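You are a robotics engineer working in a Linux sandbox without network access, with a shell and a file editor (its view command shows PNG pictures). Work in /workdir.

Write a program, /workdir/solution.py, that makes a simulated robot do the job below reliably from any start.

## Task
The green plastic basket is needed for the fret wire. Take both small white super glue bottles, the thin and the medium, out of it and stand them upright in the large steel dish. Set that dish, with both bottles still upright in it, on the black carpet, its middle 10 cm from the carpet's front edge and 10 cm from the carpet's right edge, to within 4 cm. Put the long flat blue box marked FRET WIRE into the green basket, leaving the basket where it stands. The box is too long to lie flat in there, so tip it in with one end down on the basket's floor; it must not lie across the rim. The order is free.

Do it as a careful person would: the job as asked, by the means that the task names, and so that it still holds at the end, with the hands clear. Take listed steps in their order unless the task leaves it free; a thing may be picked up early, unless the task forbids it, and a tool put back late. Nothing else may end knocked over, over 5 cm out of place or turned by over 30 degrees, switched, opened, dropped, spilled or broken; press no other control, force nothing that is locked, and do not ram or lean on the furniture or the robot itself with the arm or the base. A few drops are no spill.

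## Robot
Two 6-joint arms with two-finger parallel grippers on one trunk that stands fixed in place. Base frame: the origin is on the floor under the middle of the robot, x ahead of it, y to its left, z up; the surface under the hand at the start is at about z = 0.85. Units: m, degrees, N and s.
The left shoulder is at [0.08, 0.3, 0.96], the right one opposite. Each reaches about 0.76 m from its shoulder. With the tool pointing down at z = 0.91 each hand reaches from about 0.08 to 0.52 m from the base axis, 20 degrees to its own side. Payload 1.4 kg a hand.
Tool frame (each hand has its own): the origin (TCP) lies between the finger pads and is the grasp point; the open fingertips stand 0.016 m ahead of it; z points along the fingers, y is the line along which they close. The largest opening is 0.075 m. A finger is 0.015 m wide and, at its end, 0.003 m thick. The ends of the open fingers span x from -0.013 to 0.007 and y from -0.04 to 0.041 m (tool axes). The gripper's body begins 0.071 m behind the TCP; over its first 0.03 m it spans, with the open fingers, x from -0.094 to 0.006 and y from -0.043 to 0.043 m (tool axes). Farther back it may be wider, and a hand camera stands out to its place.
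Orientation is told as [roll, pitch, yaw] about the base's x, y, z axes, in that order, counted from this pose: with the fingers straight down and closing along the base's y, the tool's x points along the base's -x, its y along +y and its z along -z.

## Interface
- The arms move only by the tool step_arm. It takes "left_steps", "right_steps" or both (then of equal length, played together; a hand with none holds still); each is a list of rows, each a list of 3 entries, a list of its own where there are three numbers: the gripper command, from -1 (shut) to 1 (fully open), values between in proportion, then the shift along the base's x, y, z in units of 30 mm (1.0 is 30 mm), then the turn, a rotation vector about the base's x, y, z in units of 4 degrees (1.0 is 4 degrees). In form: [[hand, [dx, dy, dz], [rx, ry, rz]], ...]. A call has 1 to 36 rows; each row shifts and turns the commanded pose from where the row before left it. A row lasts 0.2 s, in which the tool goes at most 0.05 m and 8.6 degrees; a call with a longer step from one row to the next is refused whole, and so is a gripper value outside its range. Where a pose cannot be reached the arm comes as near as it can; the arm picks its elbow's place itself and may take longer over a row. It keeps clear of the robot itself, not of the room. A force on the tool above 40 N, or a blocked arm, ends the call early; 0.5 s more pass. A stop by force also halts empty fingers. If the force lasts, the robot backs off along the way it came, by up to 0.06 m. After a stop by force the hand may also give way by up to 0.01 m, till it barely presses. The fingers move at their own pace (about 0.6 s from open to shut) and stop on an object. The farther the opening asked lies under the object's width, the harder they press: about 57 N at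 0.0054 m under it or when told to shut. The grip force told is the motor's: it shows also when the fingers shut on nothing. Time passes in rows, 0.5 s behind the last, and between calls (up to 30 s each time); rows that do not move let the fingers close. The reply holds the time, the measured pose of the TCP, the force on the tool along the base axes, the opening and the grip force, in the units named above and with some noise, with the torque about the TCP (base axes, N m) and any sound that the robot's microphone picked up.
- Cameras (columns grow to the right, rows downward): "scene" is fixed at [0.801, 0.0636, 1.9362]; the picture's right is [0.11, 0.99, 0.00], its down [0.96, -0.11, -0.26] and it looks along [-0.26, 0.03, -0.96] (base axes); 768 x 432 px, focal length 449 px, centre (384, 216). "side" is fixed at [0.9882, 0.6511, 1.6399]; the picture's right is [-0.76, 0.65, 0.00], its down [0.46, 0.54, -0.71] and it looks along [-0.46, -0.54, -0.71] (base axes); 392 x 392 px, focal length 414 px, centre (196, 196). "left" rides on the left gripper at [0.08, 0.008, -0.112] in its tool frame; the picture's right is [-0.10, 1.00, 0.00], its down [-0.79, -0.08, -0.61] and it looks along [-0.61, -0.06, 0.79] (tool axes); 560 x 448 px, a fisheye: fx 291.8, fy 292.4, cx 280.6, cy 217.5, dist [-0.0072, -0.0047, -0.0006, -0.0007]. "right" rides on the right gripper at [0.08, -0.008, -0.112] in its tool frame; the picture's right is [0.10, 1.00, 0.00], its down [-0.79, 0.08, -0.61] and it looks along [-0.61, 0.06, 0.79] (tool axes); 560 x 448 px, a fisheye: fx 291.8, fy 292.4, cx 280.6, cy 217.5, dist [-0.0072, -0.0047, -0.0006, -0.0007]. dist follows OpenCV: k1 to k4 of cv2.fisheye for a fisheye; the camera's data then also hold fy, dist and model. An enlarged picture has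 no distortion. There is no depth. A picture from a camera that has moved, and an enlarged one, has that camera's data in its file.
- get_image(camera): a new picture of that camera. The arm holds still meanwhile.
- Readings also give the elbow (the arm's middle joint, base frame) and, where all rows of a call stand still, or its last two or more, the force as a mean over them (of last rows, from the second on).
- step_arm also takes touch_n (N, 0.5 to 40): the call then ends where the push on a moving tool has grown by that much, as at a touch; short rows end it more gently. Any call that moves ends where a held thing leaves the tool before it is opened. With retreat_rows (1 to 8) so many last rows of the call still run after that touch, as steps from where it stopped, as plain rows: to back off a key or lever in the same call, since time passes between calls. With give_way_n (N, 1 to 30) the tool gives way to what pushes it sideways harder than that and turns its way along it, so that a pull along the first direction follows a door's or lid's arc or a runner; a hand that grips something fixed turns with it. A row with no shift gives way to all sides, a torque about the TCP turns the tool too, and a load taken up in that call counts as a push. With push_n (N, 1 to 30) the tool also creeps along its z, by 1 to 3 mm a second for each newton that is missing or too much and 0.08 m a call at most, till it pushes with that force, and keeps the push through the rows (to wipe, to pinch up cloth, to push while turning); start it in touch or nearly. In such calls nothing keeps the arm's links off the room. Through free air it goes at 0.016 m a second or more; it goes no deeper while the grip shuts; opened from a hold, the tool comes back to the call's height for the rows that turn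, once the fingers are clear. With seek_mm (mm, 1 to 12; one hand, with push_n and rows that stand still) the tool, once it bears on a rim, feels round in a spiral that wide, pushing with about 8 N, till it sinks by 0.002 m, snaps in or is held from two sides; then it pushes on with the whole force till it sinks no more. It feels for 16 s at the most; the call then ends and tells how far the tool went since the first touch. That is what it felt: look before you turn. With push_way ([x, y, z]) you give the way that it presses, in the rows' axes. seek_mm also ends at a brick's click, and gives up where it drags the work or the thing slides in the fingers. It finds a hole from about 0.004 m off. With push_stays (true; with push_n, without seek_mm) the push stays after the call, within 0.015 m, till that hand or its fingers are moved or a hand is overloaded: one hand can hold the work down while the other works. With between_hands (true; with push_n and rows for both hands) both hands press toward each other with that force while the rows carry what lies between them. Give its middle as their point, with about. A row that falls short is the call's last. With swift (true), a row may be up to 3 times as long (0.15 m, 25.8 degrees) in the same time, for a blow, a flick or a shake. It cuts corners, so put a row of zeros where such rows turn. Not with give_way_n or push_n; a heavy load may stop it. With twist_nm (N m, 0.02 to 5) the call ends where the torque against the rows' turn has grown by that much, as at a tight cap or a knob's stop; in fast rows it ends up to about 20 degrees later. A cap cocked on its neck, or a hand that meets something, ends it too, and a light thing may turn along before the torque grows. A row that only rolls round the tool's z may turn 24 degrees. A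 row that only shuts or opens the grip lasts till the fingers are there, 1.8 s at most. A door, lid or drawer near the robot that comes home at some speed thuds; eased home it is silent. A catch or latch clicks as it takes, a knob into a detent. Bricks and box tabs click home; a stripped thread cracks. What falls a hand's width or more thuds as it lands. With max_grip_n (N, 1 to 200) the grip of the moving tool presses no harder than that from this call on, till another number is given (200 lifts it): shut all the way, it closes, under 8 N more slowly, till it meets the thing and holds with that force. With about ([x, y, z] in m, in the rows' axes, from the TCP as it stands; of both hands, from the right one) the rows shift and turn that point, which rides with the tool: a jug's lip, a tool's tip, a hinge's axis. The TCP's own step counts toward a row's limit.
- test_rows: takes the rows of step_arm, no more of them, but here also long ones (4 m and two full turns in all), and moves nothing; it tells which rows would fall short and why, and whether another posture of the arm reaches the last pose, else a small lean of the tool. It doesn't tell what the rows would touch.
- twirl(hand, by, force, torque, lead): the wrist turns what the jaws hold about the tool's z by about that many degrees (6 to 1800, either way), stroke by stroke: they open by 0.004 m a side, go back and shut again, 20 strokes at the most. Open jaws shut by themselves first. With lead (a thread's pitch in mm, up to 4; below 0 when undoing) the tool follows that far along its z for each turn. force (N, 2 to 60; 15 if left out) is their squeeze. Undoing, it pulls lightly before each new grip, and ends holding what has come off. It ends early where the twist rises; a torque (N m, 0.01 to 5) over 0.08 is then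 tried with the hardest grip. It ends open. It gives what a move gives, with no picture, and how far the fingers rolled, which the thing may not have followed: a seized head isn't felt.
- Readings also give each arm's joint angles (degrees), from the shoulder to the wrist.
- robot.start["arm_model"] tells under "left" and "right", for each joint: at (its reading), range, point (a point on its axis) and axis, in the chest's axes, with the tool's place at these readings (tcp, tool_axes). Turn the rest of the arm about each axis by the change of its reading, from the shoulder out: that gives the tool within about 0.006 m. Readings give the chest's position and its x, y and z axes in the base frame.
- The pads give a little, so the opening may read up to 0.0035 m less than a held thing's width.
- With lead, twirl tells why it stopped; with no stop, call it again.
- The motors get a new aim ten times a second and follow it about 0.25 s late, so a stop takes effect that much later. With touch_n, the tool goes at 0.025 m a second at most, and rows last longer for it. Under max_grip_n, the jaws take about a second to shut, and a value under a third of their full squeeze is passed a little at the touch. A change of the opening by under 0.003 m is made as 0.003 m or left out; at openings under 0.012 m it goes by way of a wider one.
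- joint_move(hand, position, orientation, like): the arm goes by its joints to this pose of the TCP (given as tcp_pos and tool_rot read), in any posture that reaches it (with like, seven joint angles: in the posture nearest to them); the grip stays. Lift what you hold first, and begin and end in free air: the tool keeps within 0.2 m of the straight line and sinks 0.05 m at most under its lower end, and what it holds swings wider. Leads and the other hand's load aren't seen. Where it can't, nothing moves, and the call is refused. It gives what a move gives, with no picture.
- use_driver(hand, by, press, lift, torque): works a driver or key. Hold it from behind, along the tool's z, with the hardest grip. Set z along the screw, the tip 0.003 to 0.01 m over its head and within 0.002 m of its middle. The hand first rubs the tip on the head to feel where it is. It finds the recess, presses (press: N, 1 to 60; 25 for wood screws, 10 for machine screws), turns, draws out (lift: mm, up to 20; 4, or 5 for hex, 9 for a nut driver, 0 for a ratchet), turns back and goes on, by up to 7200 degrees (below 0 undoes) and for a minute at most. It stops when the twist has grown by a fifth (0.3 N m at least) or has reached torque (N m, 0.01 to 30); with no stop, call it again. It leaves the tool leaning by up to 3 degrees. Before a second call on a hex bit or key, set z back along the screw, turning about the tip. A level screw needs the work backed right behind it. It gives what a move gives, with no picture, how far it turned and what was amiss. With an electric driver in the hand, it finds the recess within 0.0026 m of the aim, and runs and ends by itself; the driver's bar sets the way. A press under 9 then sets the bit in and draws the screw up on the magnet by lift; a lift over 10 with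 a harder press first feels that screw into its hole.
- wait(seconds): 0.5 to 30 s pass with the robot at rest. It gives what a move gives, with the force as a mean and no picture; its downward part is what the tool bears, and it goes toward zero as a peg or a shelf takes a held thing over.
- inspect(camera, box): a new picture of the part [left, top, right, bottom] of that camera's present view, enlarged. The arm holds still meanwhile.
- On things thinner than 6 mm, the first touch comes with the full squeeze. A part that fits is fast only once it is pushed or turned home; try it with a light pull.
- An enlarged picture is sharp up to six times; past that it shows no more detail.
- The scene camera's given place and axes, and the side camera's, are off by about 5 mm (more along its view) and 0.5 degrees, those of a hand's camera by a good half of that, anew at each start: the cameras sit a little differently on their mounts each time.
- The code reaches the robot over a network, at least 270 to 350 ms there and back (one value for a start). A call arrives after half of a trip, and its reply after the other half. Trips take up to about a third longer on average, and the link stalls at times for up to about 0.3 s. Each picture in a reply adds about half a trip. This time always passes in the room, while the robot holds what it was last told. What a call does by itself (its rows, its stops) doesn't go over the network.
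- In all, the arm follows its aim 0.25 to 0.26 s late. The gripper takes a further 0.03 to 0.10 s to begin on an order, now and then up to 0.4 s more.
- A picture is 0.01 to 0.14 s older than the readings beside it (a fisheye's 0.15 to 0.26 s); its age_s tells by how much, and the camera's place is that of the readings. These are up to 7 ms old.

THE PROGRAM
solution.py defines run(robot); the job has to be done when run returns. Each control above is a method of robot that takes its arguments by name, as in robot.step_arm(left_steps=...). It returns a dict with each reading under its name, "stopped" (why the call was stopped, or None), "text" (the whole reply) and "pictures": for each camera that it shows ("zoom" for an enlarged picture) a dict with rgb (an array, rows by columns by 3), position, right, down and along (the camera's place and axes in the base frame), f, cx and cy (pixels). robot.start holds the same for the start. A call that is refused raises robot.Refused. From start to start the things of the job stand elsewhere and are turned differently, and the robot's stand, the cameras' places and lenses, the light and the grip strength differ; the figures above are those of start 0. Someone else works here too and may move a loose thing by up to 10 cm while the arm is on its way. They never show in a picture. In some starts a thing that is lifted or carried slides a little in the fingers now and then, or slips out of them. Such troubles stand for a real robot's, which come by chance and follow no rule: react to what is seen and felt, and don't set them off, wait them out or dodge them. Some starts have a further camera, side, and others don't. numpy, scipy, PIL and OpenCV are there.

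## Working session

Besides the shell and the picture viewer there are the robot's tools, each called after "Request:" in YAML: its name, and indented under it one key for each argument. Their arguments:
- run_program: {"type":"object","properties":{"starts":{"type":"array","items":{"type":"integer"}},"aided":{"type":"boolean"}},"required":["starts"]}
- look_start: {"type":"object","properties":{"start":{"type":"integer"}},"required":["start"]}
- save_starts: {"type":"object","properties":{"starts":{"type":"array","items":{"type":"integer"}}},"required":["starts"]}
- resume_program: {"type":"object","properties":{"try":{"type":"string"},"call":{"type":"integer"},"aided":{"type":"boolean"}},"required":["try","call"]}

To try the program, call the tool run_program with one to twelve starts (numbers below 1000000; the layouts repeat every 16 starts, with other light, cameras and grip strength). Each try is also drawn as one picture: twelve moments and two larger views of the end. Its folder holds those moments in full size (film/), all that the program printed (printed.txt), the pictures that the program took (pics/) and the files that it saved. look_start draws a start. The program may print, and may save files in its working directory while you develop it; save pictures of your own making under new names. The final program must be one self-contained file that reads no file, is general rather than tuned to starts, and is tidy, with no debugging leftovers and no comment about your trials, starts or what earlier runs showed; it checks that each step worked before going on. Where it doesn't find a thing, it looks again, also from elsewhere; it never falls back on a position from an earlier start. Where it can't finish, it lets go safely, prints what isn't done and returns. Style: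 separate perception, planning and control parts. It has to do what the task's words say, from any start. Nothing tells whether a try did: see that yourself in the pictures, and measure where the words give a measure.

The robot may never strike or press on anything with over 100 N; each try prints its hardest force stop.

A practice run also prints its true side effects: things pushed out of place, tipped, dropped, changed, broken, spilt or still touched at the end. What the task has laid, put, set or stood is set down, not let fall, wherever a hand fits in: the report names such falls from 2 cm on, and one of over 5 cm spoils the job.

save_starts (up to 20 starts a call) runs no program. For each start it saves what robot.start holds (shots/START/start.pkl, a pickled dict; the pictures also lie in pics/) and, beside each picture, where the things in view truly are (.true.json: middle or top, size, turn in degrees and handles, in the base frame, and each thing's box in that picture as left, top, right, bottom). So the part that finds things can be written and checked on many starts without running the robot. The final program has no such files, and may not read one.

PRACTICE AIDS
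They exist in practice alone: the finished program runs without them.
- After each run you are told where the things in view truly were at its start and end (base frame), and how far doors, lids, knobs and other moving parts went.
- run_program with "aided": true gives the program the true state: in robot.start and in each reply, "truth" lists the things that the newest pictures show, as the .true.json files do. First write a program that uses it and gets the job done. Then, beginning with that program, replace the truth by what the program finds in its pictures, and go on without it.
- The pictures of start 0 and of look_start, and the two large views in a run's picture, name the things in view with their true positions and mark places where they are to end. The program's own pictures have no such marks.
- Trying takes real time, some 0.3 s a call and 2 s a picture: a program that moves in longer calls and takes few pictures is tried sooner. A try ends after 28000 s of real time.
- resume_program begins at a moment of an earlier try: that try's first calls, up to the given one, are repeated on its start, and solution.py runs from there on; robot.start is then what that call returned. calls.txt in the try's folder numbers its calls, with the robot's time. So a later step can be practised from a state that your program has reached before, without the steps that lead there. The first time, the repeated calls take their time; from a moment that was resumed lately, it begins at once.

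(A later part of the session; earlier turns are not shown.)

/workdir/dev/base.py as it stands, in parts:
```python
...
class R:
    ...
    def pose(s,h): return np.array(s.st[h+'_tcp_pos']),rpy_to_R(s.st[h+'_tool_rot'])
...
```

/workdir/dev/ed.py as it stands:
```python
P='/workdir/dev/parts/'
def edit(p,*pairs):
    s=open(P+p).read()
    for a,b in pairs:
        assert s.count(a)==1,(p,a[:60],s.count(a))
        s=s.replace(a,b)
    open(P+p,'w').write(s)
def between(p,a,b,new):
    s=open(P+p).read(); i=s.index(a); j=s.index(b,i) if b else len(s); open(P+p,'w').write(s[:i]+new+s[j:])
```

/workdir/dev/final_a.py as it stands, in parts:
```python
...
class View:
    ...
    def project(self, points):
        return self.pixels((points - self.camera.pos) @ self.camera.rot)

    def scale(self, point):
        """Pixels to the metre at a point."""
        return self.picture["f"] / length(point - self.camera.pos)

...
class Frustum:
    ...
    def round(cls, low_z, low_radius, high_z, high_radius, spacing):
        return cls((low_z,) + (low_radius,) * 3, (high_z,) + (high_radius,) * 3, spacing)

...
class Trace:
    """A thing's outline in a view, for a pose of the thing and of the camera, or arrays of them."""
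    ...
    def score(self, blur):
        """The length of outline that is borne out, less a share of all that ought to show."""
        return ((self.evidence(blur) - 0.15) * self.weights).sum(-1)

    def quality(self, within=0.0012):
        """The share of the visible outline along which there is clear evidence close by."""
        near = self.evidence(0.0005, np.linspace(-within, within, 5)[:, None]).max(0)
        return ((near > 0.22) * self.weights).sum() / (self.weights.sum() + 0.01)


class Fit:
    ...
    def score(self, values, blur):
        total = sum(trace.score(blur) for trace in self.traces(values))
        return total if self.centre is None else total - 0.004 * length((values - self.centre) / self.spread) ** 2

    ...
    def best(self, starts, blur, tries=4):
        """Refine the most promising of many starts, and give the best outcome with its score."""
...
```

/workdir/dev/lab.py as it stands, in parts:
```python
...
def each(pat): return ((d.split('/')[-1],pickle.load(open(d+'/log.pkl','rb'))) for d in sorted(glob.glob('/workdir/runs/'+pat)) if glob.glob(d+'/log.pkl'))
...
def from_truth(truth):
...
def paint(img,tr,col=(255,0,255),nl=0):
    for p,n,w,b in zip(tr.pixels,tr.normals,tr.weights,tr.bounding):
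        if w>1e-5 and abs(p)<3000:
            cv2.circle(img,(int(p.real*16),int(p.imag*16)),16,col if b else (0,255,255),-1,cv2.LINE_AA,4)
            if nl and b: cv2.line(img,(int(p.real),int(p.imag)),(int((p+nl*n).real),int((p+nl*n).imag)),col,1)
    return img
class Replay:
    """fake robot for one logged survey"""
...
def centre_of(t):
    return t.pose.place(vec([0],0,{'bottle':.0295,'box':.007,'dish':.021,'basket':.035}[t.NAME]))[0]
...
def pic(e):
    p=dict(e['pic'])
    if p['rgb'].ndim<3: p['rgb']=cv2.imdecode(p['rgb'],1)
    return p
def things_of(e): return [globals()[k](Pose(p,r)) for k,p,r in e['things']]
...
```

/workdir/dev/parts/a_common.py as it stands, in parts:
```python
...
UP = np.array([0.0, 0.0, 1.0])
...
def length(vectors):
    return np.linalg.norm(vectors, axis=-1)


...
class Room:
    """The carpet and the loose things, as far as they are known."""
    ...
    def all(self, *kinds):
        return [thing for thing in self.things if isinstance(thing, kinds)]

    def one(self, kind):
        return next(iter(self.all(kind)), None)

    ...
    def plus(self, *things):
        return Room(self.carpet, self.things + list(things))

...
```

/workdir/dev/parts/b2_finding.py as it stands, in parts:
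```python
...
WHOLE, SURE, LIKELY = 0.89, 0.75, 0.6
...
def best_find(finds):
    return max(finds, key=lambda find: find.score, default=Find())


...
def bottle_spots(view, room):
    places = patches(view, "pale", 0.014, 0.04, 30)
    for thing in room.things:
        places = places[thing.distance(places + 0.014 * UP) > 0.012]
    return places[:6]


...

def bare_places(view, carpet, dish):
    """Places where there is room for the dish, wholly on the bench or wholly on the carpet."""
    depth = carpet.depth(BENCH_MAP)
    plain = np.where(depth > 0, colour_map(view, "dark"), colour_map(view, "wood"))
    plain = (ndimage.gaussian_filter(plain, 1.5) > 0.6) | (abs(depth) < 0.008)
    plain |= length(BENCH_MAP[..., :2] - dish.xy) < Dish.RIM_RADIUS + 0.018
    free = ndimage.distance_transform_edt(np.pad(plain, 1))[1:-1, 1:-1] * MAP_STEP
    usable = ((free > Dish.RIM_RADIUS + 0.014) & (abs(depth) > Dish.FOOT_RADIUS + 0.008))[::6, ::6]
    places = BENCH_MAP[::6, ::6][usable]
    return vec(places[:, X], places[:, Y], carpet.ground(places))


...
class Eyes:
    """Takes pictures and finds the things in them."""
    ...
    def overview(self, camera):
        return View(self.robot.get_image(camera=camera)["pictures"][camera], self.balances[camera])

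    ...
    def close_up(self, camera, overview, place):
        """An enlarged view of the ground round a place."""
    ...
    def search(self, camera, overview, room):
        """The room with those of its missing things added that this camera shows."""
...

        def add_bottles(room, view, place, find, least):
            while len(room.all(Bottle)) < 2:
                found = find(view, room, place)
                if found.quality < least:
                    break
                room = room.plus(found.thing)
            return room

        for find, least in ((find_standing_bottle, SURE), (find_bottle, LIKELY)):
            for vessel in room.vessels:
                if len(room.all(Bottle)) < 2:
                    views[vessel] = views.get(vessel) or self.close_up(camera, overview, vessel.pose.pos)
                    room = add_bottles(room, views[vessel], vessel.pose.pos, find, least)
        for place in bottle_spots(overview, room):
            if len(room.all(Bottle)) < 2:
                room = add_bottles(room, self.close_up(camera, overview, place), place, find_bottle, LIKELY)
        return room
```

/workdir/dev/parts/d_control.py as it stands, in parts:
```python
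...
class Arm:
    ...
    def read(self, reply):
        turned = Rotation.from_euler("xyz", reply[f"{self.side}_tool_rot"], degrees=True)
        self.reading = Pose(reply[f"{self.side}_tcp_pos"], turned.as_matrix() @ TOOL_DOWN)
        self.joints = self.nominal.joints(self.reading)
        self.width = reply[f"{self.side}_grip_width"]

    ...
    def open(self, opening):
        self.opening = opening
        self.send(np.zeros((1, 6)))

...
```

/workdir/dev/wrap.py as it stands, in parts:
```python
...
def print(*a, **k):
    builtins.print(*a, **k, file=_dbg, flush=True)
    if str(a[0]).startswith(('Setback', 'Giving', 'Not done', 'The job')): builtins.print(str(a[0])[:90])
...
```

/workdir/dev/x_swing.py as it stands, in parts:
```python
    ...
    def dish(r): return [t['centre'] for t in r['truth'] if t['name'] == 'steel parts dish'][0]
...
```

View /workdir/pics/v.png

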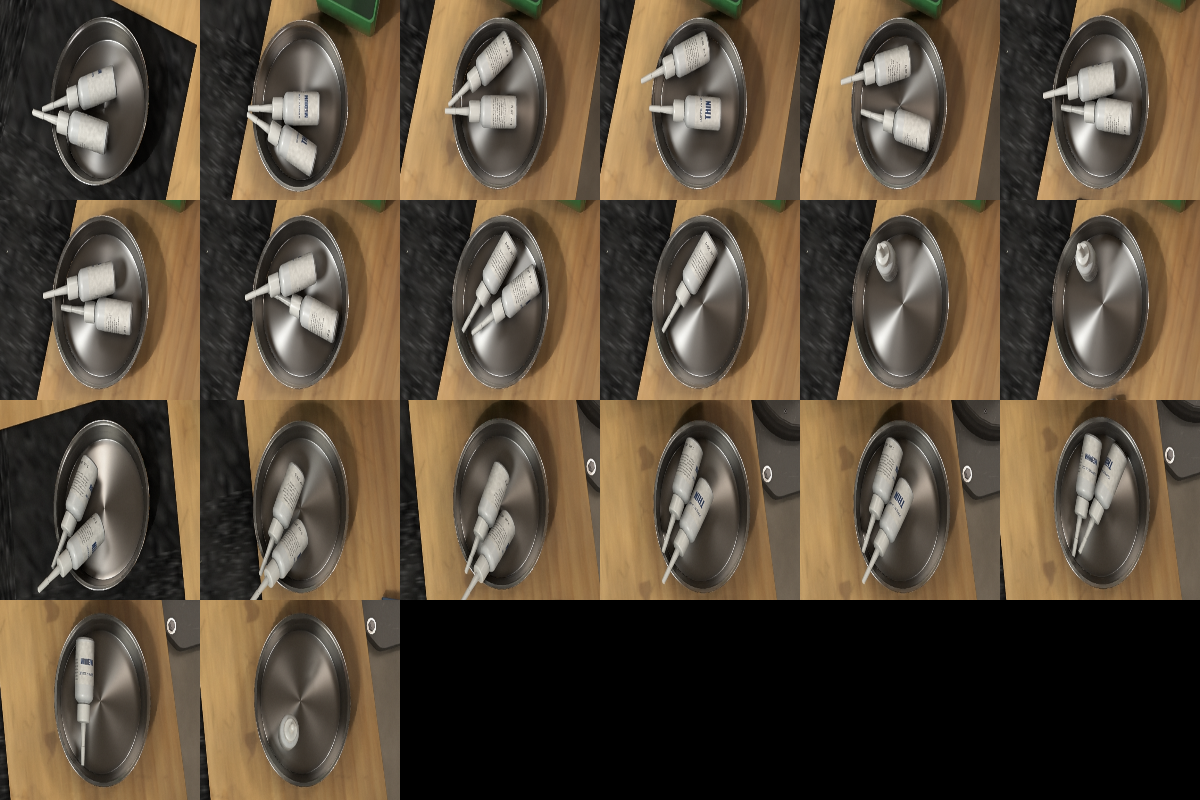

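```bash
cd /workdir && cat dev/lab.py; cat > dev/t25.py <<'E'
exec(open('/workdir/dev/lab.py').read())
import collections
for name,L in each(sys.argv[1]):
    idx=[i for i,e in enumerate(L) if e['tag']=='room']; n=0
    for a,b in zip([-1]+idx,idx):
        sc=[e for e in L[a+1:b] if e['tag']=='survey' and e['camera']=='scene']
        if sc and sc[0].get('truth') and any(t.get('tilt',0)>20 for t in sc[0]['truth'] if 'glue bottle' in t['name']): n+=1
    if n: print(name,n)
E
timeout 500 python3 dev/t25.py '0[12]*' 2>&1 | tr '\n' ';'
```

```text
import sys,pickle,glob,time,json
sys.path.insert(0,'/workdir/dev')
from cam import sheet
exec(''.join(open('/workdir/dev/parts/'+p).read() for p in ('a_common.py','b_perception.py','b2_finding.py','c_planning.py')))
np.set_printoptions(precision=3,suppress=True,linewidth=200)
def each(pat): return ((d.split('/')[-1],pickle.load(open(d+'/log.pkl','rb'))) for d in sorted(glob.glob('/workdir/runs/'+pat)) if glob.glob(d+'/log.pkl'))
def logs(pat): return list(each(pat))
def from_truth(truth):
    out={'bottles':[]}
    for t in truth:
        n=t['name']
        if n=='black bench carpet': out['carpet']=Carpet(Pose(np.array(t['top'])+[-0.16,-0.22,0]))
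        if 'centre' not in t or 'foot_top_z' not in t: continue
        pose=Pose([*t['centre'][:2],t['foot_top_z'][0]],turn(Z,t['yaw']*DEG))
        if 'super glue' in n: out['bottles'].append(Bottle(pose)); th=out['bottles'][-1]
        elif n=='steel parts dish': th=out['dish']=Dish(pose)
        elif n=='used battery box': th=out['basket']=Basket(pose)
        elif n=='fret wire box': th=out['box']=Box(pose@Pose(rot=turn(Z,np.pi/2)))
        else: continue
        th.tilt=t['tilt']; th.centre=np.array(t['centre'])
    return out
def paint(img,tr,col=(255,0,255),nl=0):
    for p,n,w,b in zip(tr.pixels,tr.normals,tr.weights,tr.bounding):
        if w>1e-5 and abs(p)<3000:
            cv2.circle(img,(int(p.real*16),int(p.imag*16)),16,col if b else (0,255,255),-1,cv2.LINE_AA,4)
            if nl and b: cv2.line(img,(int(p.real),int(p.imag)),(int((p+nl*n).real),int((p+nl*n).imag)),col,1)
    return img
class Replay:
    """fake robot for one logged survey"""
    def __init__(s,first,over,zooms): s.start={'pictures':{'scene':first}}; s.over=over; s.zooms=zooms; s.n=0
    def get_image(s,camera): return {'pictures':{'scene':s.over}}
    def inspect(s,camera,box):
        s.n+=1; p=s.over; c=np.array([(box[0]+box[2])/2,(box[1]+box[3])/2])
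        d=p['along']+(c[0]-p['cx'])/p['f']*np.array(p['right'])+(c[1]-p['cy'])/p['f']*np.array(p['down'])
        for z in s.zooms:
            zz=d@z['along']; u=np.array([z['cx']+z['f']*(d@z['right'])/zz,z['cy']+z['f']*(d@z['down'])/zz]); h,w=z['rgb'].shape[:2]
            if length(u-[w/2,h/2])/z['f']<0.04: return {'pictures':{'zoom':z}}
        q=dict(p); S=4; q['rgb']=cv2.resize(p['rgb'][box[1]:box[3],box[0]:box[2]],None,fx=S,fy=S,interpolation=cv2.INTER_CUBIC); q['f']=p['f']*S; q['cx']=(p['cx']-box[0])*S; q['cy']=(p['cy']-box[1])*S
        return {'pictures':{'zoom':q}}
def centre_of(t):
    return t.pose.place(vec([0],0,{'bottle':.0295,'box':.007,'dish':.021,'basket':.035}[t.NAME]))[0]
def compare(room,T):
    out=[]
    for th in room.things:
        c=T['bottles'] if th.NAME=='bottle' else [T[th.NAME]] if th.NAME in T else []
        if not c: out.append(th.NAME+' NOTRUTH'); continue
        t=min(c,key=lambda t:length(t.centre-centre_of(th))); d=(centre_of(th)-t.centre)*1000; tilt=np.degrees(np.arccos(min(1,th.pose.rot[2,2])))
        out.append('%s(%.0f %.0f %.0f%s)'%(th.NAME[:3],*d,' t%.0f/%.0f'%(tilt,t.tilt) if max(tilt,t.tilt)>2 else ''))
    return ' '.join(out)
def pic(e):
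    p=dict(e['pic'])
    if p['rgb'].ndim<3: p['rgb']=cv2.imdecode(p['rgb'],1)
    return p
def things_of(e): return [globals()[k](Pose(p,r)) for k,p,r in e['things']]
def balance(L,cam): return L[-1]['balances'][cam]
def overlay(e,bal=0.0):
    p=pic(e); v=View(p,bal); reading=Pose(*e['reading']); cam=reading.nudged(np.concatenate(e["error"]))@(reading.inverse()@v.camera)
    img=p['rgb'].copy(); T=things_of(e); ves=[t for t in T if isinstance(t,(Basket,Dish))]
    for t in T: paint(img,Trace(v,t,cam,[x for x in ves if x is not t]))
    return img
013_start21 4;013_start41 5;013_start7 5;014_start0 1;014_start18 7;014_start8 4;015_start107 2;
```

```bash
cd /workdir && cat > dev/t26.py <<'E'
# finding toppled bottles, against the truth
exec(open('/workdir/dev/lab.py').read())
if len(sys.argv)>2: exec(open(sys.argv[2]).read())
import os
if not os.path.exists('/workdir/dev/topple.pkl'):
    S=[]
    for pat in ('013*','014*','015_start107','035*','036*','037*'):
      for name,L in each(pat):
        idx=[i for i,e in enumerate(L) if e['tag']=='room']; last=None
        for a,b in zip([-1]+idx,idx):
            E=[e for e in L[a+1:b] if e['tag']=='survey']; sc=[e for e in E if e['camera']=='scene']
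            if sc and sc[0].get('truth') and any(t.get('tilt',0)>20 for t in sc[0]['truth'] if 'glue bottle' in t['name']):
                key=np.array([t['centre'] for t in sc[0]['truth'] if 'glue bottle' in t['name']])
                if last is None or key.shape!=last.shape or abs(key-last).max()>.003: S.append((name,sc[0],[e for e in E if e['camera']=='zoom'],L[-1]['balances'],L[b]))
                last=key
    pickle.dump(S,open('/workdir/dev/topple.pkl','wb'))
S=pickle.load(open('/workdir/dev/topple.pkl','rb')); ims=[]
for k,(name,sc,zooms,bal,rm) in enumerate(S):
    if sys.argv[1]!='all' and str(k) not in sys.argv[1].split(','): continue
    T=from_truth(sc['truth']); th=things_of(rm); carpet=[t for t in th if isinstance(t,Carpet)][0]
    eyes=Eyes.__new__(Eyes); eyes.robot=Replay(None,pic(sc),[pic(e) for e in zooms]); eyes.balances=bal
    t0=time.process_time(); ov=eyes.overview('scene'); room=eyes.search('scene',ov,Room(carpet,[t for t in th if isinstance(t,(Basket,Dish,Box))])); dish=room.one(Dish)
    off=T['dish'].centre-centre_of(dish); out=[]
    for b in room.all(Bottle):
        t=min(T['bottles'],key=lambda t:length(t.centre-centre_of(b)-off)); tilt=np.degrees(np.arccos(min(1,b.pose.rot[2,2])))
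        out.append('%s%s t%.0f/%.0f'%('D' if length(t.centre[:2]-T['dish'].centre[:2])<.075 else ' ',((centre_of(b)+off-t.centre)*1000).round().astype(int),tilt,t.tilt))
    print(k,name[4:],' | '.join(out),'%.0fs'%(time.process_time()-t0),flush=True)
    v=eyes.close_up('scene',ov,dish.pose.pos); im=v.picture['rgb'].copy()
    for b in room.all(Bottle): paint(im,Trace(v,b,v.camera,room.vessels))
    c=v.project(dish.pose.pos+.03*UP); r=int(.11*v.scale(dish.pose.pos)); im=np.pad(im,((r,r),(r,r),(0,0)))
    ims.append(cv2.resize(im[int(c.imag):int(c.imag)+2*r,int(c.real):int(c.real)+2*r],(250,250)))
ims+=[ims[0]*0]*(-len(ims)%5)
cv2.imwrite('/workdir/pics/v.png',np.vstack([np.hstack(ims[i:i+5]) for i in range(0,len(ims),5)])[...,::-1])
E
timeout 570 python3 dev/t26.py all
```

```text
0 start21 D[ 0 -1  1] t69/70 | D[-2  0 -1] t72/70 14s
1 start21 D[ 0 -1  1] t68/70 |  [1 1 0] t90/90 17s
2 start21 D[ 0 -1 -3] t86/80 |  [2 1 0] t90/90 17s
3 start21 D[ 0 -1  0] t0/0 |  [2 1 0] t90/90 17s
4 start41 D[0 2 0] t0/0 | D[ 1 -1  0] t82/81 10s
5 start41 D[ 1 -1  0] t82/81 |  [1 1 0] t0/0 20s
6 start41  [ 1 -3  0] t90/90 |  [1 1 0] t0/0 23s
7 start41 D[0 0 0] t0/0 |  [ 4 -3  0] t90/90 16s
8 start7 D[-1  1 -1] t77/75 | D[0 1 1] t76/77 14s
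9 start7  [0 0 0] t90/90 | D[1 0 0] t78/77 14s
10 start7  [0 0 0] t90/90 |  [-1  1  0] t90/90 21s
11 start7 D[0 0 0] t0/0 |  [0 1 0] t90/90 18s
12 start0  [-1 -1  0] t0/0 | D[ 0 -2  1] t88/90 10s
13 start18  [-1 -1  1] t0/0 |  [ 0 -1  2] t43/49 5s
14 start18  [-1  0  2] t43/48 |  [-1 -2  2] t54/56 8s
15 start18 D[0 0 1] t0/0 |  [-2 -2  2] t57/58 5s
16 start18  [-1 -2  0] t90/90 |  [-34 -56   0] t90/90 9s
17 start18  [-1 -2 -1] t91/90 | D[-1 -1  2] t61/65 13s
18 start18 D[0 0 0] t0/0 |  [-2 -2  0] t90/90 5s
19 start8  [-2 -1  0] t0/0 |  [-1 -1  0] t90/90 10s
20 start8 D[0 0 1] t0/0 |  [-1 -2  0] t90/90 18s
21 start107 D[-1  0  1] t0/0 | D[ 0  1 -1] t79/77 6s
22 start107 D[ 0  2 -1] t80/77 |  [0 0 0] t0/0 10s
```

```bash
cd /workdir && cat > dev/t27.py <<'E'
# overlay of the logged finds on the dish's close-up, for surveys with toppled bottles
exec(open('/workdir/dev/lab.py').read())
ims=[]
for name,L in each(sys.argv[1]):
    idx=[i for i,e in enumerate(L) if e['tag']=='room']
    for a,b in zip([-1]+idx,idx):
        th=things_of(L[b]); room=Room(th[-1],th[:-1])
        if all(t.upright for t in room.all(Bottle)): continue
        E=[e for e in L[a+1:b] if e['tag']=='survey']; sc=[e for e in E if e['camera']=='scene'][0]
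        eyes=Eyes.__new__(Eyes); eyes.robot=Replay(None,pic(sc),[pic(e) for e in E if e['camera']=='zoom']); eyes.balances=L[-1]['balances']
        dish=room.one(Dish); ov=eyes.overview('scene'); v=eyes.close_up('scene',ov,dish.pose.pos); im=v.picture['rgb'].copy(); q=[]
        for t in room.all(Bottle): tr=Trace(v,t,v.camera,room.vessels); paint(im,tr); q.append('t%.0f q%.2f s%.3f'%(np.degrees(np.arccos(min(1,t.pose.rot[2,2]))),tr.quality(),tr.score(.0007)))
        print(len(ims),name,sc['call'],q)
        c=v.project(dish.pose.pos+.03*UP); r=int(.11*v.scale(dish.pose.pos)); im=np.pad(im,((r,r),(r,r),(0,0)))
        ims.append(cv2.resize(im[int(c.imag):int(c.imag)+2*r,int(c.real):int(c.real)+2*r],(300,300),interpolation=cv2.INTER_AREA))
ims=ims[:int(sys.argv[2])]; ims+=[ims[0]*0]*(-len(ims)%5)
cv2.imwrite('/workdir/pics/v.png',np.vstack([np.hstack(ims[i:i+5]) for i in range(0,len(ims),5)])[...,::-1])
E
python3 dev/t27.py '031_start2[23][40]' 20
```

```text
0 031_start224 135 ['t75 q0.86 s0.174', 't83 q0.89 s0.166']
1 031_start224 173 ['t86 q0.92 s0.125', 't67 q0.80 s0.115']
2 031_start224 211 ['t90 q0.86 s0.068', 't90 q0.34 s-0.017']
3 031_start224 227 ['t90 q0.40 s0.015', 't90 q0.22 s-0.027']
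4 031_start224 243 ['t90 q0.50 s-0.004', 't90 q0.19 s-0.027']
5 031_start224 280 ['t69 q0.84 s0.144', 't90 q0.92 s0.135']
6 031_start224 316 ['t68 q0.85 s0.144', 't86 q0.92 s0.135']
7 031_start224 332 ['t87 q0.89 s0.134', 't86 q0.85 s0.111']
8 031_start224 352 ['t90 q0.92 s0.142', 't90 q0.88 s0.134']
9 031_start224 378 ['t76 q0.81 s0.139', 't90 q0.00 s0.000']
10 031_start224 414 ['t0 q0.85 s0.105', 't90 q0.00 s0.000']
11 031_start224 437 ['t0 q0.86 s0.102', 't90 q0.90 s0.043']
12 031_start230 151 ['t62 q0.79 s0.151', 't76 q0.84 s0.140']
13 031_start230 195 ['t63 q0.82 s0.118', 't76 q0.87 s0.101']
14 031_start230 238 ['t66 q0.83 s0.144', 't78 q0.83 s0.107']
15 031_start230 281 ['t81 q0.87 s0.156', 't80 q0.87 s0.154']
16 031_start230 324 ['t81 q0.86 s0.155', 't79 q0.85 s0.153']
17 031_start230 343 ['t83 q0.87 s0.166', 't87 q0.88 s0.144']
18 031_start230 372 ['t82 q0.84 s0.153', 't90 q0.47 s0.007']
19 031_start230 402 ['t0 q0.91 s0.082', 't90 q0.47 s0.008']
```

View /workdir/pics/v.png

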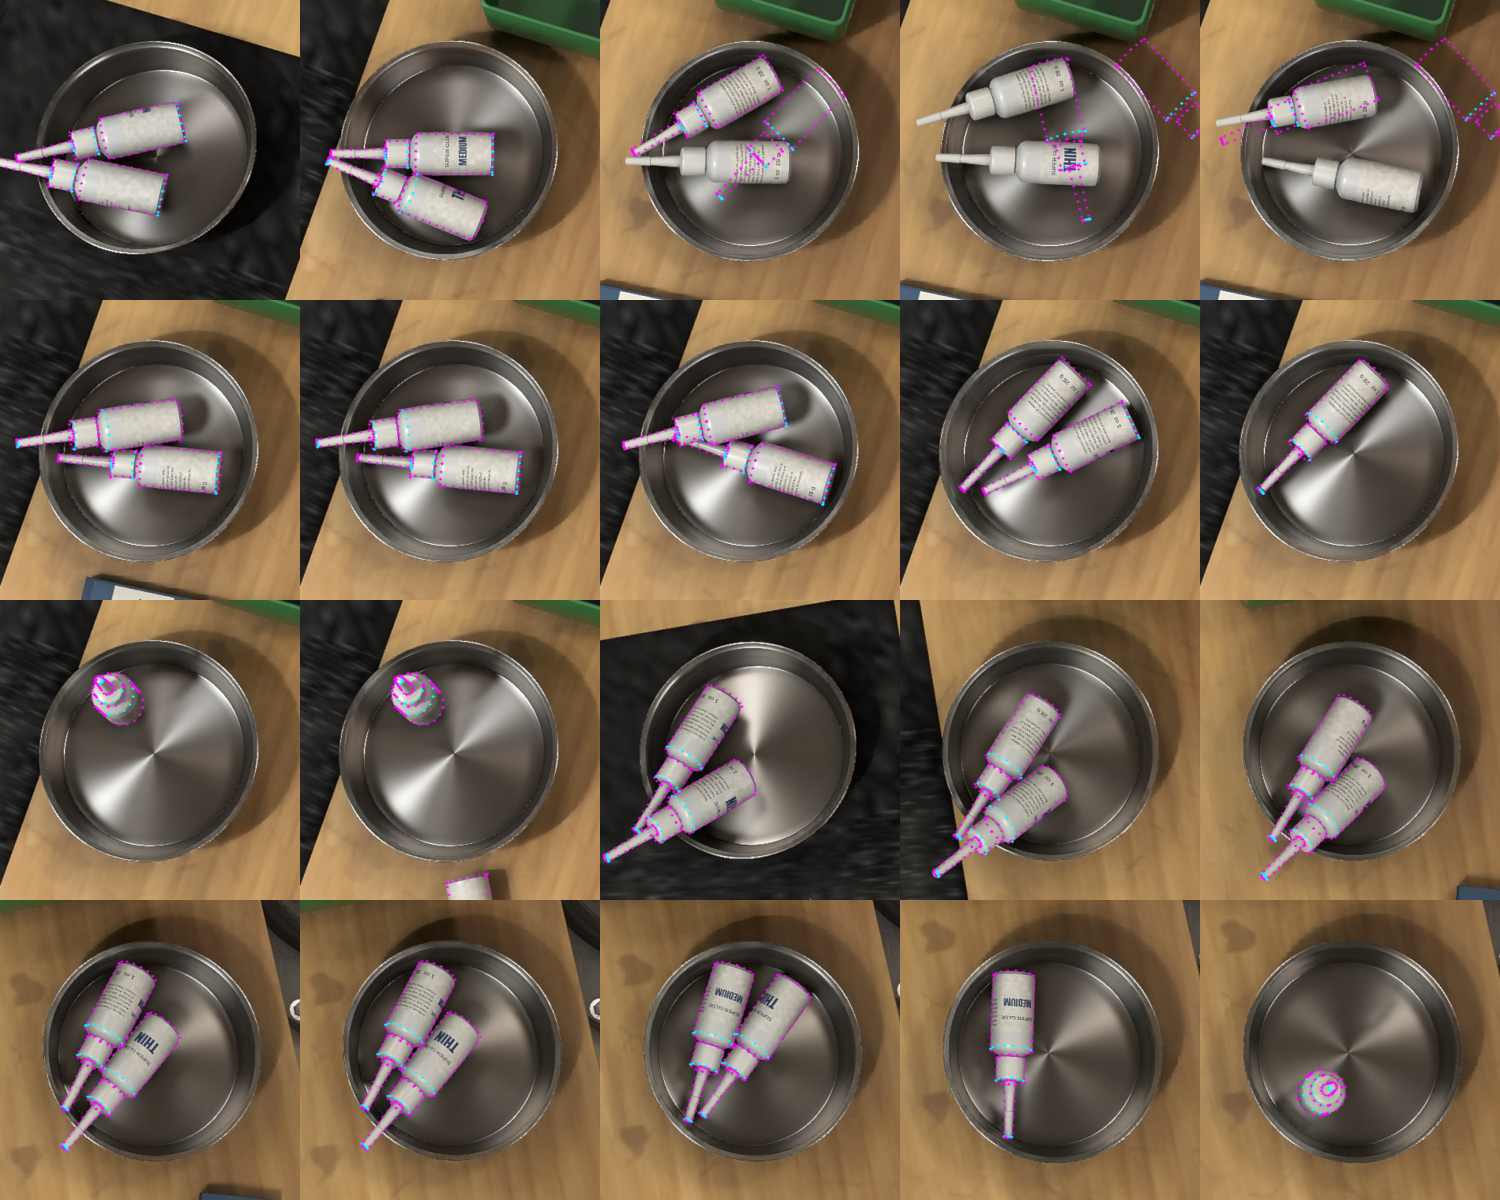

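```bash
cd /workdir && cp -r dev/parts dev/parts_v11 && python3 - <<'E'
import sys; sys.path.insert(0,'dev')
from ed import *
between('b2_finding.py','''
        def add_bottles(''',None,'''        if len(room.all(Bottle)) < 2:
            sites = [(views.get(vessel) or self.close_up(camera, overview, vessel.pose.pos), vessel.pose.pos)
                     for vessel in room.vessels]
            room = with_bottles(room, sites, find_standing_bottle, SURE)
        if len(room.all(Bottle)) < 2:
            sites += [(self.close_up(camera, overview, place), place) for place in bottle_spots(overview, room)]
            room = with_bottles(room, sites, find_bottle, LIKELY)
        return room
''')
edit('b2_finding.py',('''def bare_places(''','''def with_bottles(room, sites, find, least):
    """The room with its missing bottles, each from the site (a view and a place) where one shows best."""
    while sites and len(room.all(Bottle)) < 2:
        finds = [find(view, room, place) for view, place in sites]
        sites = [site for site, found in zip(sites, finds) if found.quality > least]
        if sites:
            room = room.plus(best_find(found for found in finds if found.quality > least).thing)
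    return room


def bare_places('''))
E
cat > dev/h_cands.py <<'E'
_fb=find_bottle
def find_bottle(view,room,place):
    f=_fb(view,room,place)
    if f.quality>.5:
        off=T['dish'].centre-centre_of(room.one(Dish)); e=min(length(t.centre-centre_of(f.thing)-off) for t in T['bottles'])
        print('     ','TRUE' if e<.006 else 'junk%.0f'%(e*1000),'s%.3f q%.2f'%(f.score,f.quality),end='')
    return f
E
(timeout 575 python3 dev/t26.py 0,1,2,3,4,5,6,7,8,9,10 dev/h_cands.py > /tmp/a.txt &  timeout 575 python3 dev/t26.py 11,12,13,14,15,16,17,18,19,20,21,22 dev/h_cands.py > /tmp/b.txt; wait); cat /tmp/a.txt /tmp/b.txt | sed 's/      / /g'
```

```text
 TRUE s0.142 q0.82 junk754 s0.020 q0.65 junk267 s0.010 q0.53 junk407 s0.022 q0.66 TRUE s0.126 q0.74 junk754 s0.020 q0.65 junk407 s0.022 q0.660 start21 D[ 0 -1  1] t69/70 | D[-2  0 -1] t72/70 33s
 junk130 s0.017 q0.52 TRUE s0.136 q0.86 TRUE s0.159 q0.84 junk754 s0.019 q0.65 junk267 s0.010 q0.57 TRUE s0.136 q0.86 junk754 s0.019 q0.651 start21  [1 1 0] t90/90 | D[ 0 -1  1] t68/70 35s
 TRUE s0.140 q0.88 TRUE s0.160 q0.85 junk792 s0.020 q0.65 junk247 s0.003 q0.59 junk242 s0.011 q0.60 TRUE s0.140 q0.88 junk792 s0.020 q0.652 start21  [2 1 0] t90/90 | D[ 0 -1 -3] t86/80 34s
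 junk742 s0.023 q0.51 TRUE s0.159 q0.85 junk810 s0.020 q0.65 junk262 s0.005 q0.56 junk258 s0.009 q0.53 junk271 s0.009 q0.543 start21 D[ 0 -1  0] t0/0 |  [2 1 0] t90/90 25s
 junk157 s0.020 q0.56 TRUE s0.108 q0.83 junk795 s0.023 q0.674 start41 D[0 2 0] t0/0 | D[ 1 -1  0] t82/81 25s
 junk156 s0.015 q0.51 TRUE s0.121 q0.85 junk786 s0.007 q0.50 TRUE s0.111 q0.83 junk806 s0.023 q0.67 TRUE s0.111 q0.83 junk806 s0.023 q0.675 start41 D[ 1 -1  0] t82/81 |  [1 1 0] t0/0 34s
 junk944 s0.006 q0.55 TRUE s0.169 q0.81 TRUE s0.110 q0.78 TRUE s0.110 q0.786 start41  [ 1 -3  0] t90/90 |  [1 1 0] t0/0 32s
 junk576 s0.007 q0.56 TRUE s0.164 q0.777 start41 D[0 0 0] t0/0 |  [ 4 -3  0] t90/90 27s
 TRUE s0.099 q0.79 junk774 s0.016 q0.53 junk890 s0.003 q0.58 junk790 s0.003 q0.51 TRUE s0.086 q0.778 start7 D[-1  1 -1] t77/75 | D[0 1 1] t76/77 28s
 TRUE s0.142 q0.92 TRUE s0.121 q0.83 junk835 s0.017 q0.53 junk950 s0.003 q0.59 TRUE s0.116 q0.829 start7  [0 0 0] t90/90 | D[1 0 0] t78/77 32s
 TRUE s0.143 q0.92 TRUE s0.216 q0.93 TRUE s0.118 q0.83 junk941 s0.017 q0.56 TRUE s0.143 q0.92 TRUE s0.120 q0.91 TRUE s0.118 q0.8310 start7  [-1  1  0] t90/90 |  [0 0 0] t90/90 37s
 TRUE s0.210 q0.93 junk731 s0.016 q0.53 junk845 s0.004 q0.5011 start7 D[0 0 0] t0/0 |  [0 1 0] t90/90 26s
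 TRUE s0.143 q0.91 junk784 s0.008 q0.59 junk44 s0.008 q0.7012 start0  [-1 -1  0] t0/0 | D[ 0 -2  1] t88/90 25s
 TRUE s0.130 q0.83 junk817 s0.013 q0.7113 start18  [-1 -1  1] t0/0 |  [ 0 -1  2] t43/49 25s
 TRUE s0.094 q0.81 junk871 s0.021 q0.69 TRUE s0.109 q0.78 junk871 s0.021 q0.6914 start18  [-1  0  2] t43/48 |  [-1 -2  2] t54/56 28s
 TRUE s0.116 q0.77 junk865 s0.017 q0.7815 start18 D[0 0 1] t0/0 |  [-2 -2  2] t57/58 24s
 TRUE s0.139 q0.88 TRUE s0.124 q0.76 junk840 s0.019 q0.78 junk66 s0.018 q0.63 TRUE s0.124 q0.76 junk840 s0.019 q0.7816 start18  [-1 -2  0] t90/90 | D[-1 -1  2] t60/65 33s
 TRUE s0.173 q0.91 TRUE s0.122 q0.78 junk828 s0.020 q0.63 TRUE s0.122 q0.78 junk828 s0.020 q0.6317 start18  [-1 -2 -1] t91/90 | D[-1 -1  2] t61/65 34s
 TRUE s0.175 q0.91 junk828 s0.016 q0.7318 start18 D[0 0 0] t0/0 |  [-2 -2  0] t90/90 25s
 TRUE s0.128 q0.86 junk674 s0.010 q0.51 TRUE s0.076 q0.76 junk6 s0.053 q0.74 junk14 s0.013 q0.5419 start8  [-2 -1  0] t0/0 |  [-1 -1  0] t90/90 29s
 junk718 s0.042 q0.51 TRUE s0.160 q0.86 junk6 s0.047 q0.7120 start8 D[0 0 1] t0/0 |  [-1 -2  0] t90/90 28s
 TRUE s0.100 q0.85 junk631 s0.040 q0.61 junk616 s0.037 q0.64 junk671 s0.032 q0.5821 start107 D[-1  0  1] t0/0 | D[ 0  1 -1] t79/77 26s
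 TRUE s0.117 q0.88 TRUE s0.163 q0.82 junk646 s0.043 q0.61 TRUE s0.117 q0.88 junk30 s0.022 q0.51 junk646 s0.043 q0.6122 start107  [0 0 0] t0/0 | D[ 0  2 -1] t80/77 34s
```

```bash
cd /workdir && wc -l dev/parts/* && cat dev/parts/b2_finding.py
```

```text
  350 dev/parts/a_common.py
  272 dev/parts/b2_finding.py
  294 dev/parts/b_perception.py
  570 dev/parts/c_planning.py
  223 dev/parts/d_control.py
  351 dev/parts/e_task.py
 2060 total


# ---- finding things on the bench -----------------------------------------------------

MAP_STEP = 0.004
BENCH_MAP = vec(*np.meshgrid(np.arange(0.24, 0.9, MAP_STEP), np.arange(-0.64, 0.76, MAP_STEP), indexing="ij"), BENCH_Z)
WHOLE, SURE, LIKELY = 0.89, 0.75, 0.6


@dataclass
class Find:
    thing: object = None
    score: float = -np.inf
    quality: float = 0.0


def best_find(finds):
    return max(finds, key=lambda find: find.score, default=Find())


def colour_map(view, colour, height=0.0):
    """A colour class laid out over the bench, as if it all lay at this height."""
    return view.sample(view.colour(colour) * view.free, view.project(BENCH_MAP + height * UP))


def peaks(heights, places, count):
    """The places of a map's highest peaks."""
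    tops = (heights == ndimage.maximum_filter(heights, 13)) & (heights > 0)
    return places[tops][np.argsort(-heights[tops])[:count]]


def patches(view, colour, height, size, count):
    """The places where patches of a colour, of about this size, stand out the most."""
    share = colour_map(view, colour, height)
    near, wide = (ndimage.gaussian_filter(share, width / MAP_STEP) for width in (size / 3, size))
    return peaks(near - wide - 0.03, BENCH_MAP, count)


def around(place, reach, step, yaws=(0.0,), tips=(0.0,)):
    """Rows of x, y, yaw and tipping angle that cover the ground round a place."""
    offsets = np.arange(-reach, reach + step / 2, step)
    return np.column_stack(grid(place[X] + offsets, place[Y] + offsets, yaws, tips))


def resting(kind, values, floor):
    """A thing that stands at x, y and yaw and is then tipped up about its -x edge."""
    x, y, yaw, tip = np.moveaxis(values, -1, 0)
    half = Pose([kind.LENGTH / 2, 0, 0])
    edge = Pose(vec(x, y), turn(Z, yaw)) @ half.inverse()
    return kind(edge.shifted(vec(0, 0, floor(edge.pos))) @ Pose(rot=turn(Y, -tip)) @ half)


def locate(view, kind, starts, floor, vessels=(), blur=0.002, tipping=False):
    """Fit a thing that rests on the floor, from many starts; unless tipping, each keeps its slope."""
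    if not len(starts):
        return Find()
    fit = Fit(lambda values: [(view, resting(kind, values, floor), view.camera, vessels)],
              [0.01, 0.01, 0.15, 0.15 if tipping else 1e-6])
    values, score = fit.best(starts, blur, 10 if tipping else 4)
    return Find(resting(kind, values, floor), score, fit.traces(values)[0].quality(0.001 + 0.008 * kind.LENGTH))


def possible(kind, starts, room, propped):
    """The starts at which a thing would not reach into another and, if so asked, lean on one."""
    if len(starts) > 4000:
        return np.vstack([possible(kind, part, room, propped) for part in np.array_split(starts, 2)])
    poses = resting(kind, starts, room.floor).pose
    gap = room.clearance(poses.shifted(0.002 * UP), kind.BALLS, ground=False)
    if propped:
        raised = kind.BALLS[:, X if kind is Box else Z] > (-0.04 if kind is Box else 0.025)
        gap = np.where(room.clearance(poses, kind.BALLS[raised], ground=False) < 0.007, gap, -1)
    return starts[gap > -0.004]


def find_carpet(view):
    def corner(values):
        x, y, yaw = np.moveaxis(values, -1, 0)
        return Carpet(Pose(vec(x, y, BENCH_Z + CARPET_THICKNESS), turn(Z, yaw)))

    fit = Fit(lambda values: [(view, corner(values), view.camera, ())], [0.02, 0.02, 0.1])
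    starts = grid(np.arange(0.36, 0.85, 0.014), np.arange(-0.55, 0.55, 0.014), np.arange(-24, 25, 6) * DEG)
    values, score = fit.best(np.column_stack(starts), 0.008)
    return Find(corner(values), score, fit.traces(values)[0].quality(0.003))


def basket_spots(view):
    return patches(view, "green", 0.04, 0.14, 2)


def dish_spots(view):
    places = BENCH_MAP[::2, ::2]
    scores = [Trace(view, Dish(Pose(row)), view.camera).score(0.004) for row in places]
    return peaks(np.array(scores), places, 3)


def box_spots(view):
    return patches(view, "blue", 0.02, 0.12, 2)


def bottle_spots(view, room):
    places = patches(view, "pale", 0.014, 0.04, 30)
    for thing in room.things:
        places = places[thing.distance(places + 0.014 * UP) > 0.012]
    return places[:6]


def find_basket(view, room, place):
    return locate(view, Basket, around(place, 0.04, 0.005, np.arange(0, 180, 6) * DEG), room.carpet.ground, blur=0.003)


def find_dish(view, room, place):
    return locate(view, Dish, around(place, 0.018, 0.003), room.carpet.ground)


def find_box(view, room, place):
    """The box lies flat, slopes up on something or lies across a rim, where all its outline must show."""
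    headings = np.arange(0, 360, 5) * DEG
    starts = around(place, 0.056, 0.004, headings[:36])
    finds = [locate(view, Box, possible(Box, starts, room, False), room.floor, room.vessels, 0.003)]
    if any(length(thing.xy - place[:2]) < 0.17 for thing in room.things):
        starts = possible(Box, around(place, 0.084, 0.006, headings[::2], np.arange(12, 56, 6) * DEG), room, True)
        finds.append(locate(view, Box, starts, room.floor, room.vessels, 0.003, tipping=True))
    for vessel in room.vessels:
        if length(vessel.xy - place[:2]) < 0.09:
            top = vessel.pose.pos[Z] + vessel.HEIGHT
            across = locate(view, Box, around(vessel.xy, 0.048, 0.004, headings[:36]), lambda _: top, blur=0.003)
            if across.quality > WHOLE:
                finds.append(across)
    return best_find(finds)


def find_standing_bottle(view, room, place):
    return locate(view, Bottle, possible(Bottle, around(place, 0.06, 0.003), room, False), room.floor, room.vessels)


def find_bottle(view, room, place):
    """A bottle stands, lies or leans on something."""
    headings = np.arange(0, 360, 10) * DEG
    lying = possible(Bottle, around(place, 0.09, 0.006, headings, [90 * DEG]), room, False)
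    leaning = possible(Bottle, around(place, 0.078, 0.006, headings, np.arange(20, 85, 8) * DEG), room, True)
    return best_find([find_standing_bottle(view, room, place),
                      locate(view, Bottle, lying, room.floor, room.vessels, 0.003),
                      locate(view, Bottle, leaning, room.floor, room.vessels, 0.003, tipping=True)])


def with_bottles(room, sites, find, least):
    """The room with its missing bottles, each from the site (a view and a place) where one shows best."""
    while sites and len(room.all(Bottle)) < 2:
        finds = [find(view, room, place) for view, place in sites]
        sites = [site for site, found in zip(sites, finds) if found.quality > least]
        if sites:
            room = room.plus(best_find(found for found in finds if found.quality > least).thing)
    return room


def bare_places(view, carpet, dish):
    """Places where there is room for the dish, wholly on the bench or wholly on the carpet."""
    depth = carpet.depth(BENCH_MAP)
    plain = np.where(depth > 0, colour_map(view, "dark"), colour_map(view, "wood"))
    plain = (ndimage.gaussian_filter(plain, 1.5) > 0.6) | (abs(depth) < 0.008)
    plain |= length(BENCH_MAP[..., :2] - dish.xy) < Dish.RIM_RADIUS + 0.018
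    free = ndimage.distance_transform_edt(np.pad(plain, 1))[1:-1, 1:-1] * MAP_STEP
    usable = ((free > Dish.RIM_RADIUS + 0.014) & (abs(depth) > Dish.FOOT_RADIUS + 0.008))[::6, ::6]
    places = BENCH_MAP[::6, ::6][usable]
    return vec(places[:, X], places[:, Y], carpet.ground(places))


# ---- the hand's own camera -----------------------------------------------------------

SEARCH_SPREADS = np.array([[0.007, 0.007, 0.005, 0.04, 0.04, 0.04], [0.018, 0.018, 0.01, 0.06, 0.06, 0.06]])


def ball_hull(shape):
    """Points whose hull holds a shape of balls."""
    return np.vstack([shape[:, :3] + np.outer(shape[:, 3], way) for way in np.vstack([np.eye(3), -np.eye(3)])])


def scatter(spread, count):
    return np.random.default_rng(0).normal(size=(count, len(spread))) * spread


def measure_hand(view, reading, expected, spread, things, vessels):
    """The tool's true pose, from where its camera sees things whose places are known.

    Returns that pose and how clearly the first of the things shows.
    """
    mount = reading.inverse() @ view.camera

    def arrange(values):
        camera = expected.nudged(values) @ mount
        return [(view, thing, camera, [vessel for vessel in vessels if vessel is not thing]) for thing in things]

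    fit = Fit(arrange, spread, np.zeros(6))
    values, _ = fit.best(scatter(spread, 4000), 0.004, 6)
    return expected.nudged(values), fit.traces(values)[0].quality()


def measure_grip(view, reading, kind, grip):
    """The tool's pose on a held thing, which may have slid or swung between the pads."""
    def held(values):
        return Pose(values[..., :3], turn(Y, values[..., 3])) @ grip.inverse()

    spread = np.array([0.01, 0.002, 0.006, 0.2])
    fit = Fit(lambda values: [(view, kind(reading @ held(values)), view.camera, ())], spread, np.zeros(4))
    values, _ = fit.best(scatter(spread, 2000), 0.002)
    return held(values).inverse(), fit.traces(values)[0].quality()


class Eyes:
    """Takes pictures and finds the things in them."""

    SEARCHES = ((Basket, basket_spots, find_basket), (Dish, dish_spots, find_dish), (Box, box_spots, find_box))

    def __init__(self, robot):
        self.robot = robot
        self.balances = {name: View(picture).bench_balance() for name, picture in robot.start["pictures"].items()}

    def overview(self, camera):
        return View(self.robot.get_image(camera=camera)["pictures"][camera], self.balances[camera])

    def hand_view(self, side, reading, opening, load=None):
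        """The hand camera's view, without the hand itself and the balls of its load."""
        view, fingers = self.overview(side), Hand.fingers(opening)
        hidden = [ball_hull(fingers[fingers[:, Y] < 0]), ball_hull(fingers[fingers[:, Y] > 0]), Hand.BODY_CORNERS]
        for points in hidden + ([] if load is None else [ball_hull(load)]):
            view.hide(reading.place(points), 5)
        return view

    def close_up(self, camera, overview, place):
        """An enlarged view of the ground round a place."""
        centre, half = overview.project(place + 0.03 * UP), 0.125 * overview.scale(place)
        height, width = overview.free.shape
        corners = np.array([centre.real, centre.imag]) + [[-half], [half]]
        box = np.clip(corners, 0, [width, height]).astype(int)
        if "dist" in overview.picture or np.diff(box, axis=0).min() < 20:
            return overview
        return View(self.robot.inspect(camera=camera, box=box.ravel().tolist())["pictures"]["zoom"], overview.balance)

    def confirms(self, thing):
        """Whether a fixed camera sees enough of a thing, partly hidden as it may be, at its place."""
        for camera in [name for name in ("scene", "side") if name in self.balances]:
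            view = self.close_up(camera, self.overview(camera), thing.pose.pos)
            starts = around(thing.pose.pos, 0.006 if camera == "scene" else 0.018, 0.003, [thing.pose.yaw])
            found = locate(view, type(thing), starts, lambda _: thing.pose.pos[Z])
            if found.quality > 0.4:
                return True
        return False

    def search(self, camera, overview, room):
        """The room with those of its missing things added that this camera shows."""
        if room.carpet is None:
            found = find_carpet(overview)
            if found.quality < LIKELY:
                return room
            room = Room(found.thing, [])
        views = {}
        for kind, spots, find in self.SEARCHES:
            for place in spots(overview) if room.one(kind) is None else ():
                view = self.close_up(camera, overview, place)
                found = find(view, room, place)
                if found.quality > (0.5 if kind is Basket else LIKELY):
                    near = [thing for thing in room.all(Box, Bottle) if length(thing.xy - found.thing.xy) < 0.18]
                    room, views[found.thing] = room.without(*near).plus(found.thing), view
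                    break
        if len(room.all(Bottle)) < 2:
            sites = [(views.get(vessel) or self.close_up(camera, overview, vessel.pose.pos), vessel.pose.pos)
                     for vessel in room.vessels]
            room = with_bottles(room, sites, find_standing_bottle, SURE)
        if len(room.all(Bottle)) < 2:
            sites += [(self.close_up(camera, overview, place), place) for place in bottle_spots(overview, room)]
            room = with_bottles(room, sites, find_bottle, LIKELY)
        return room
```

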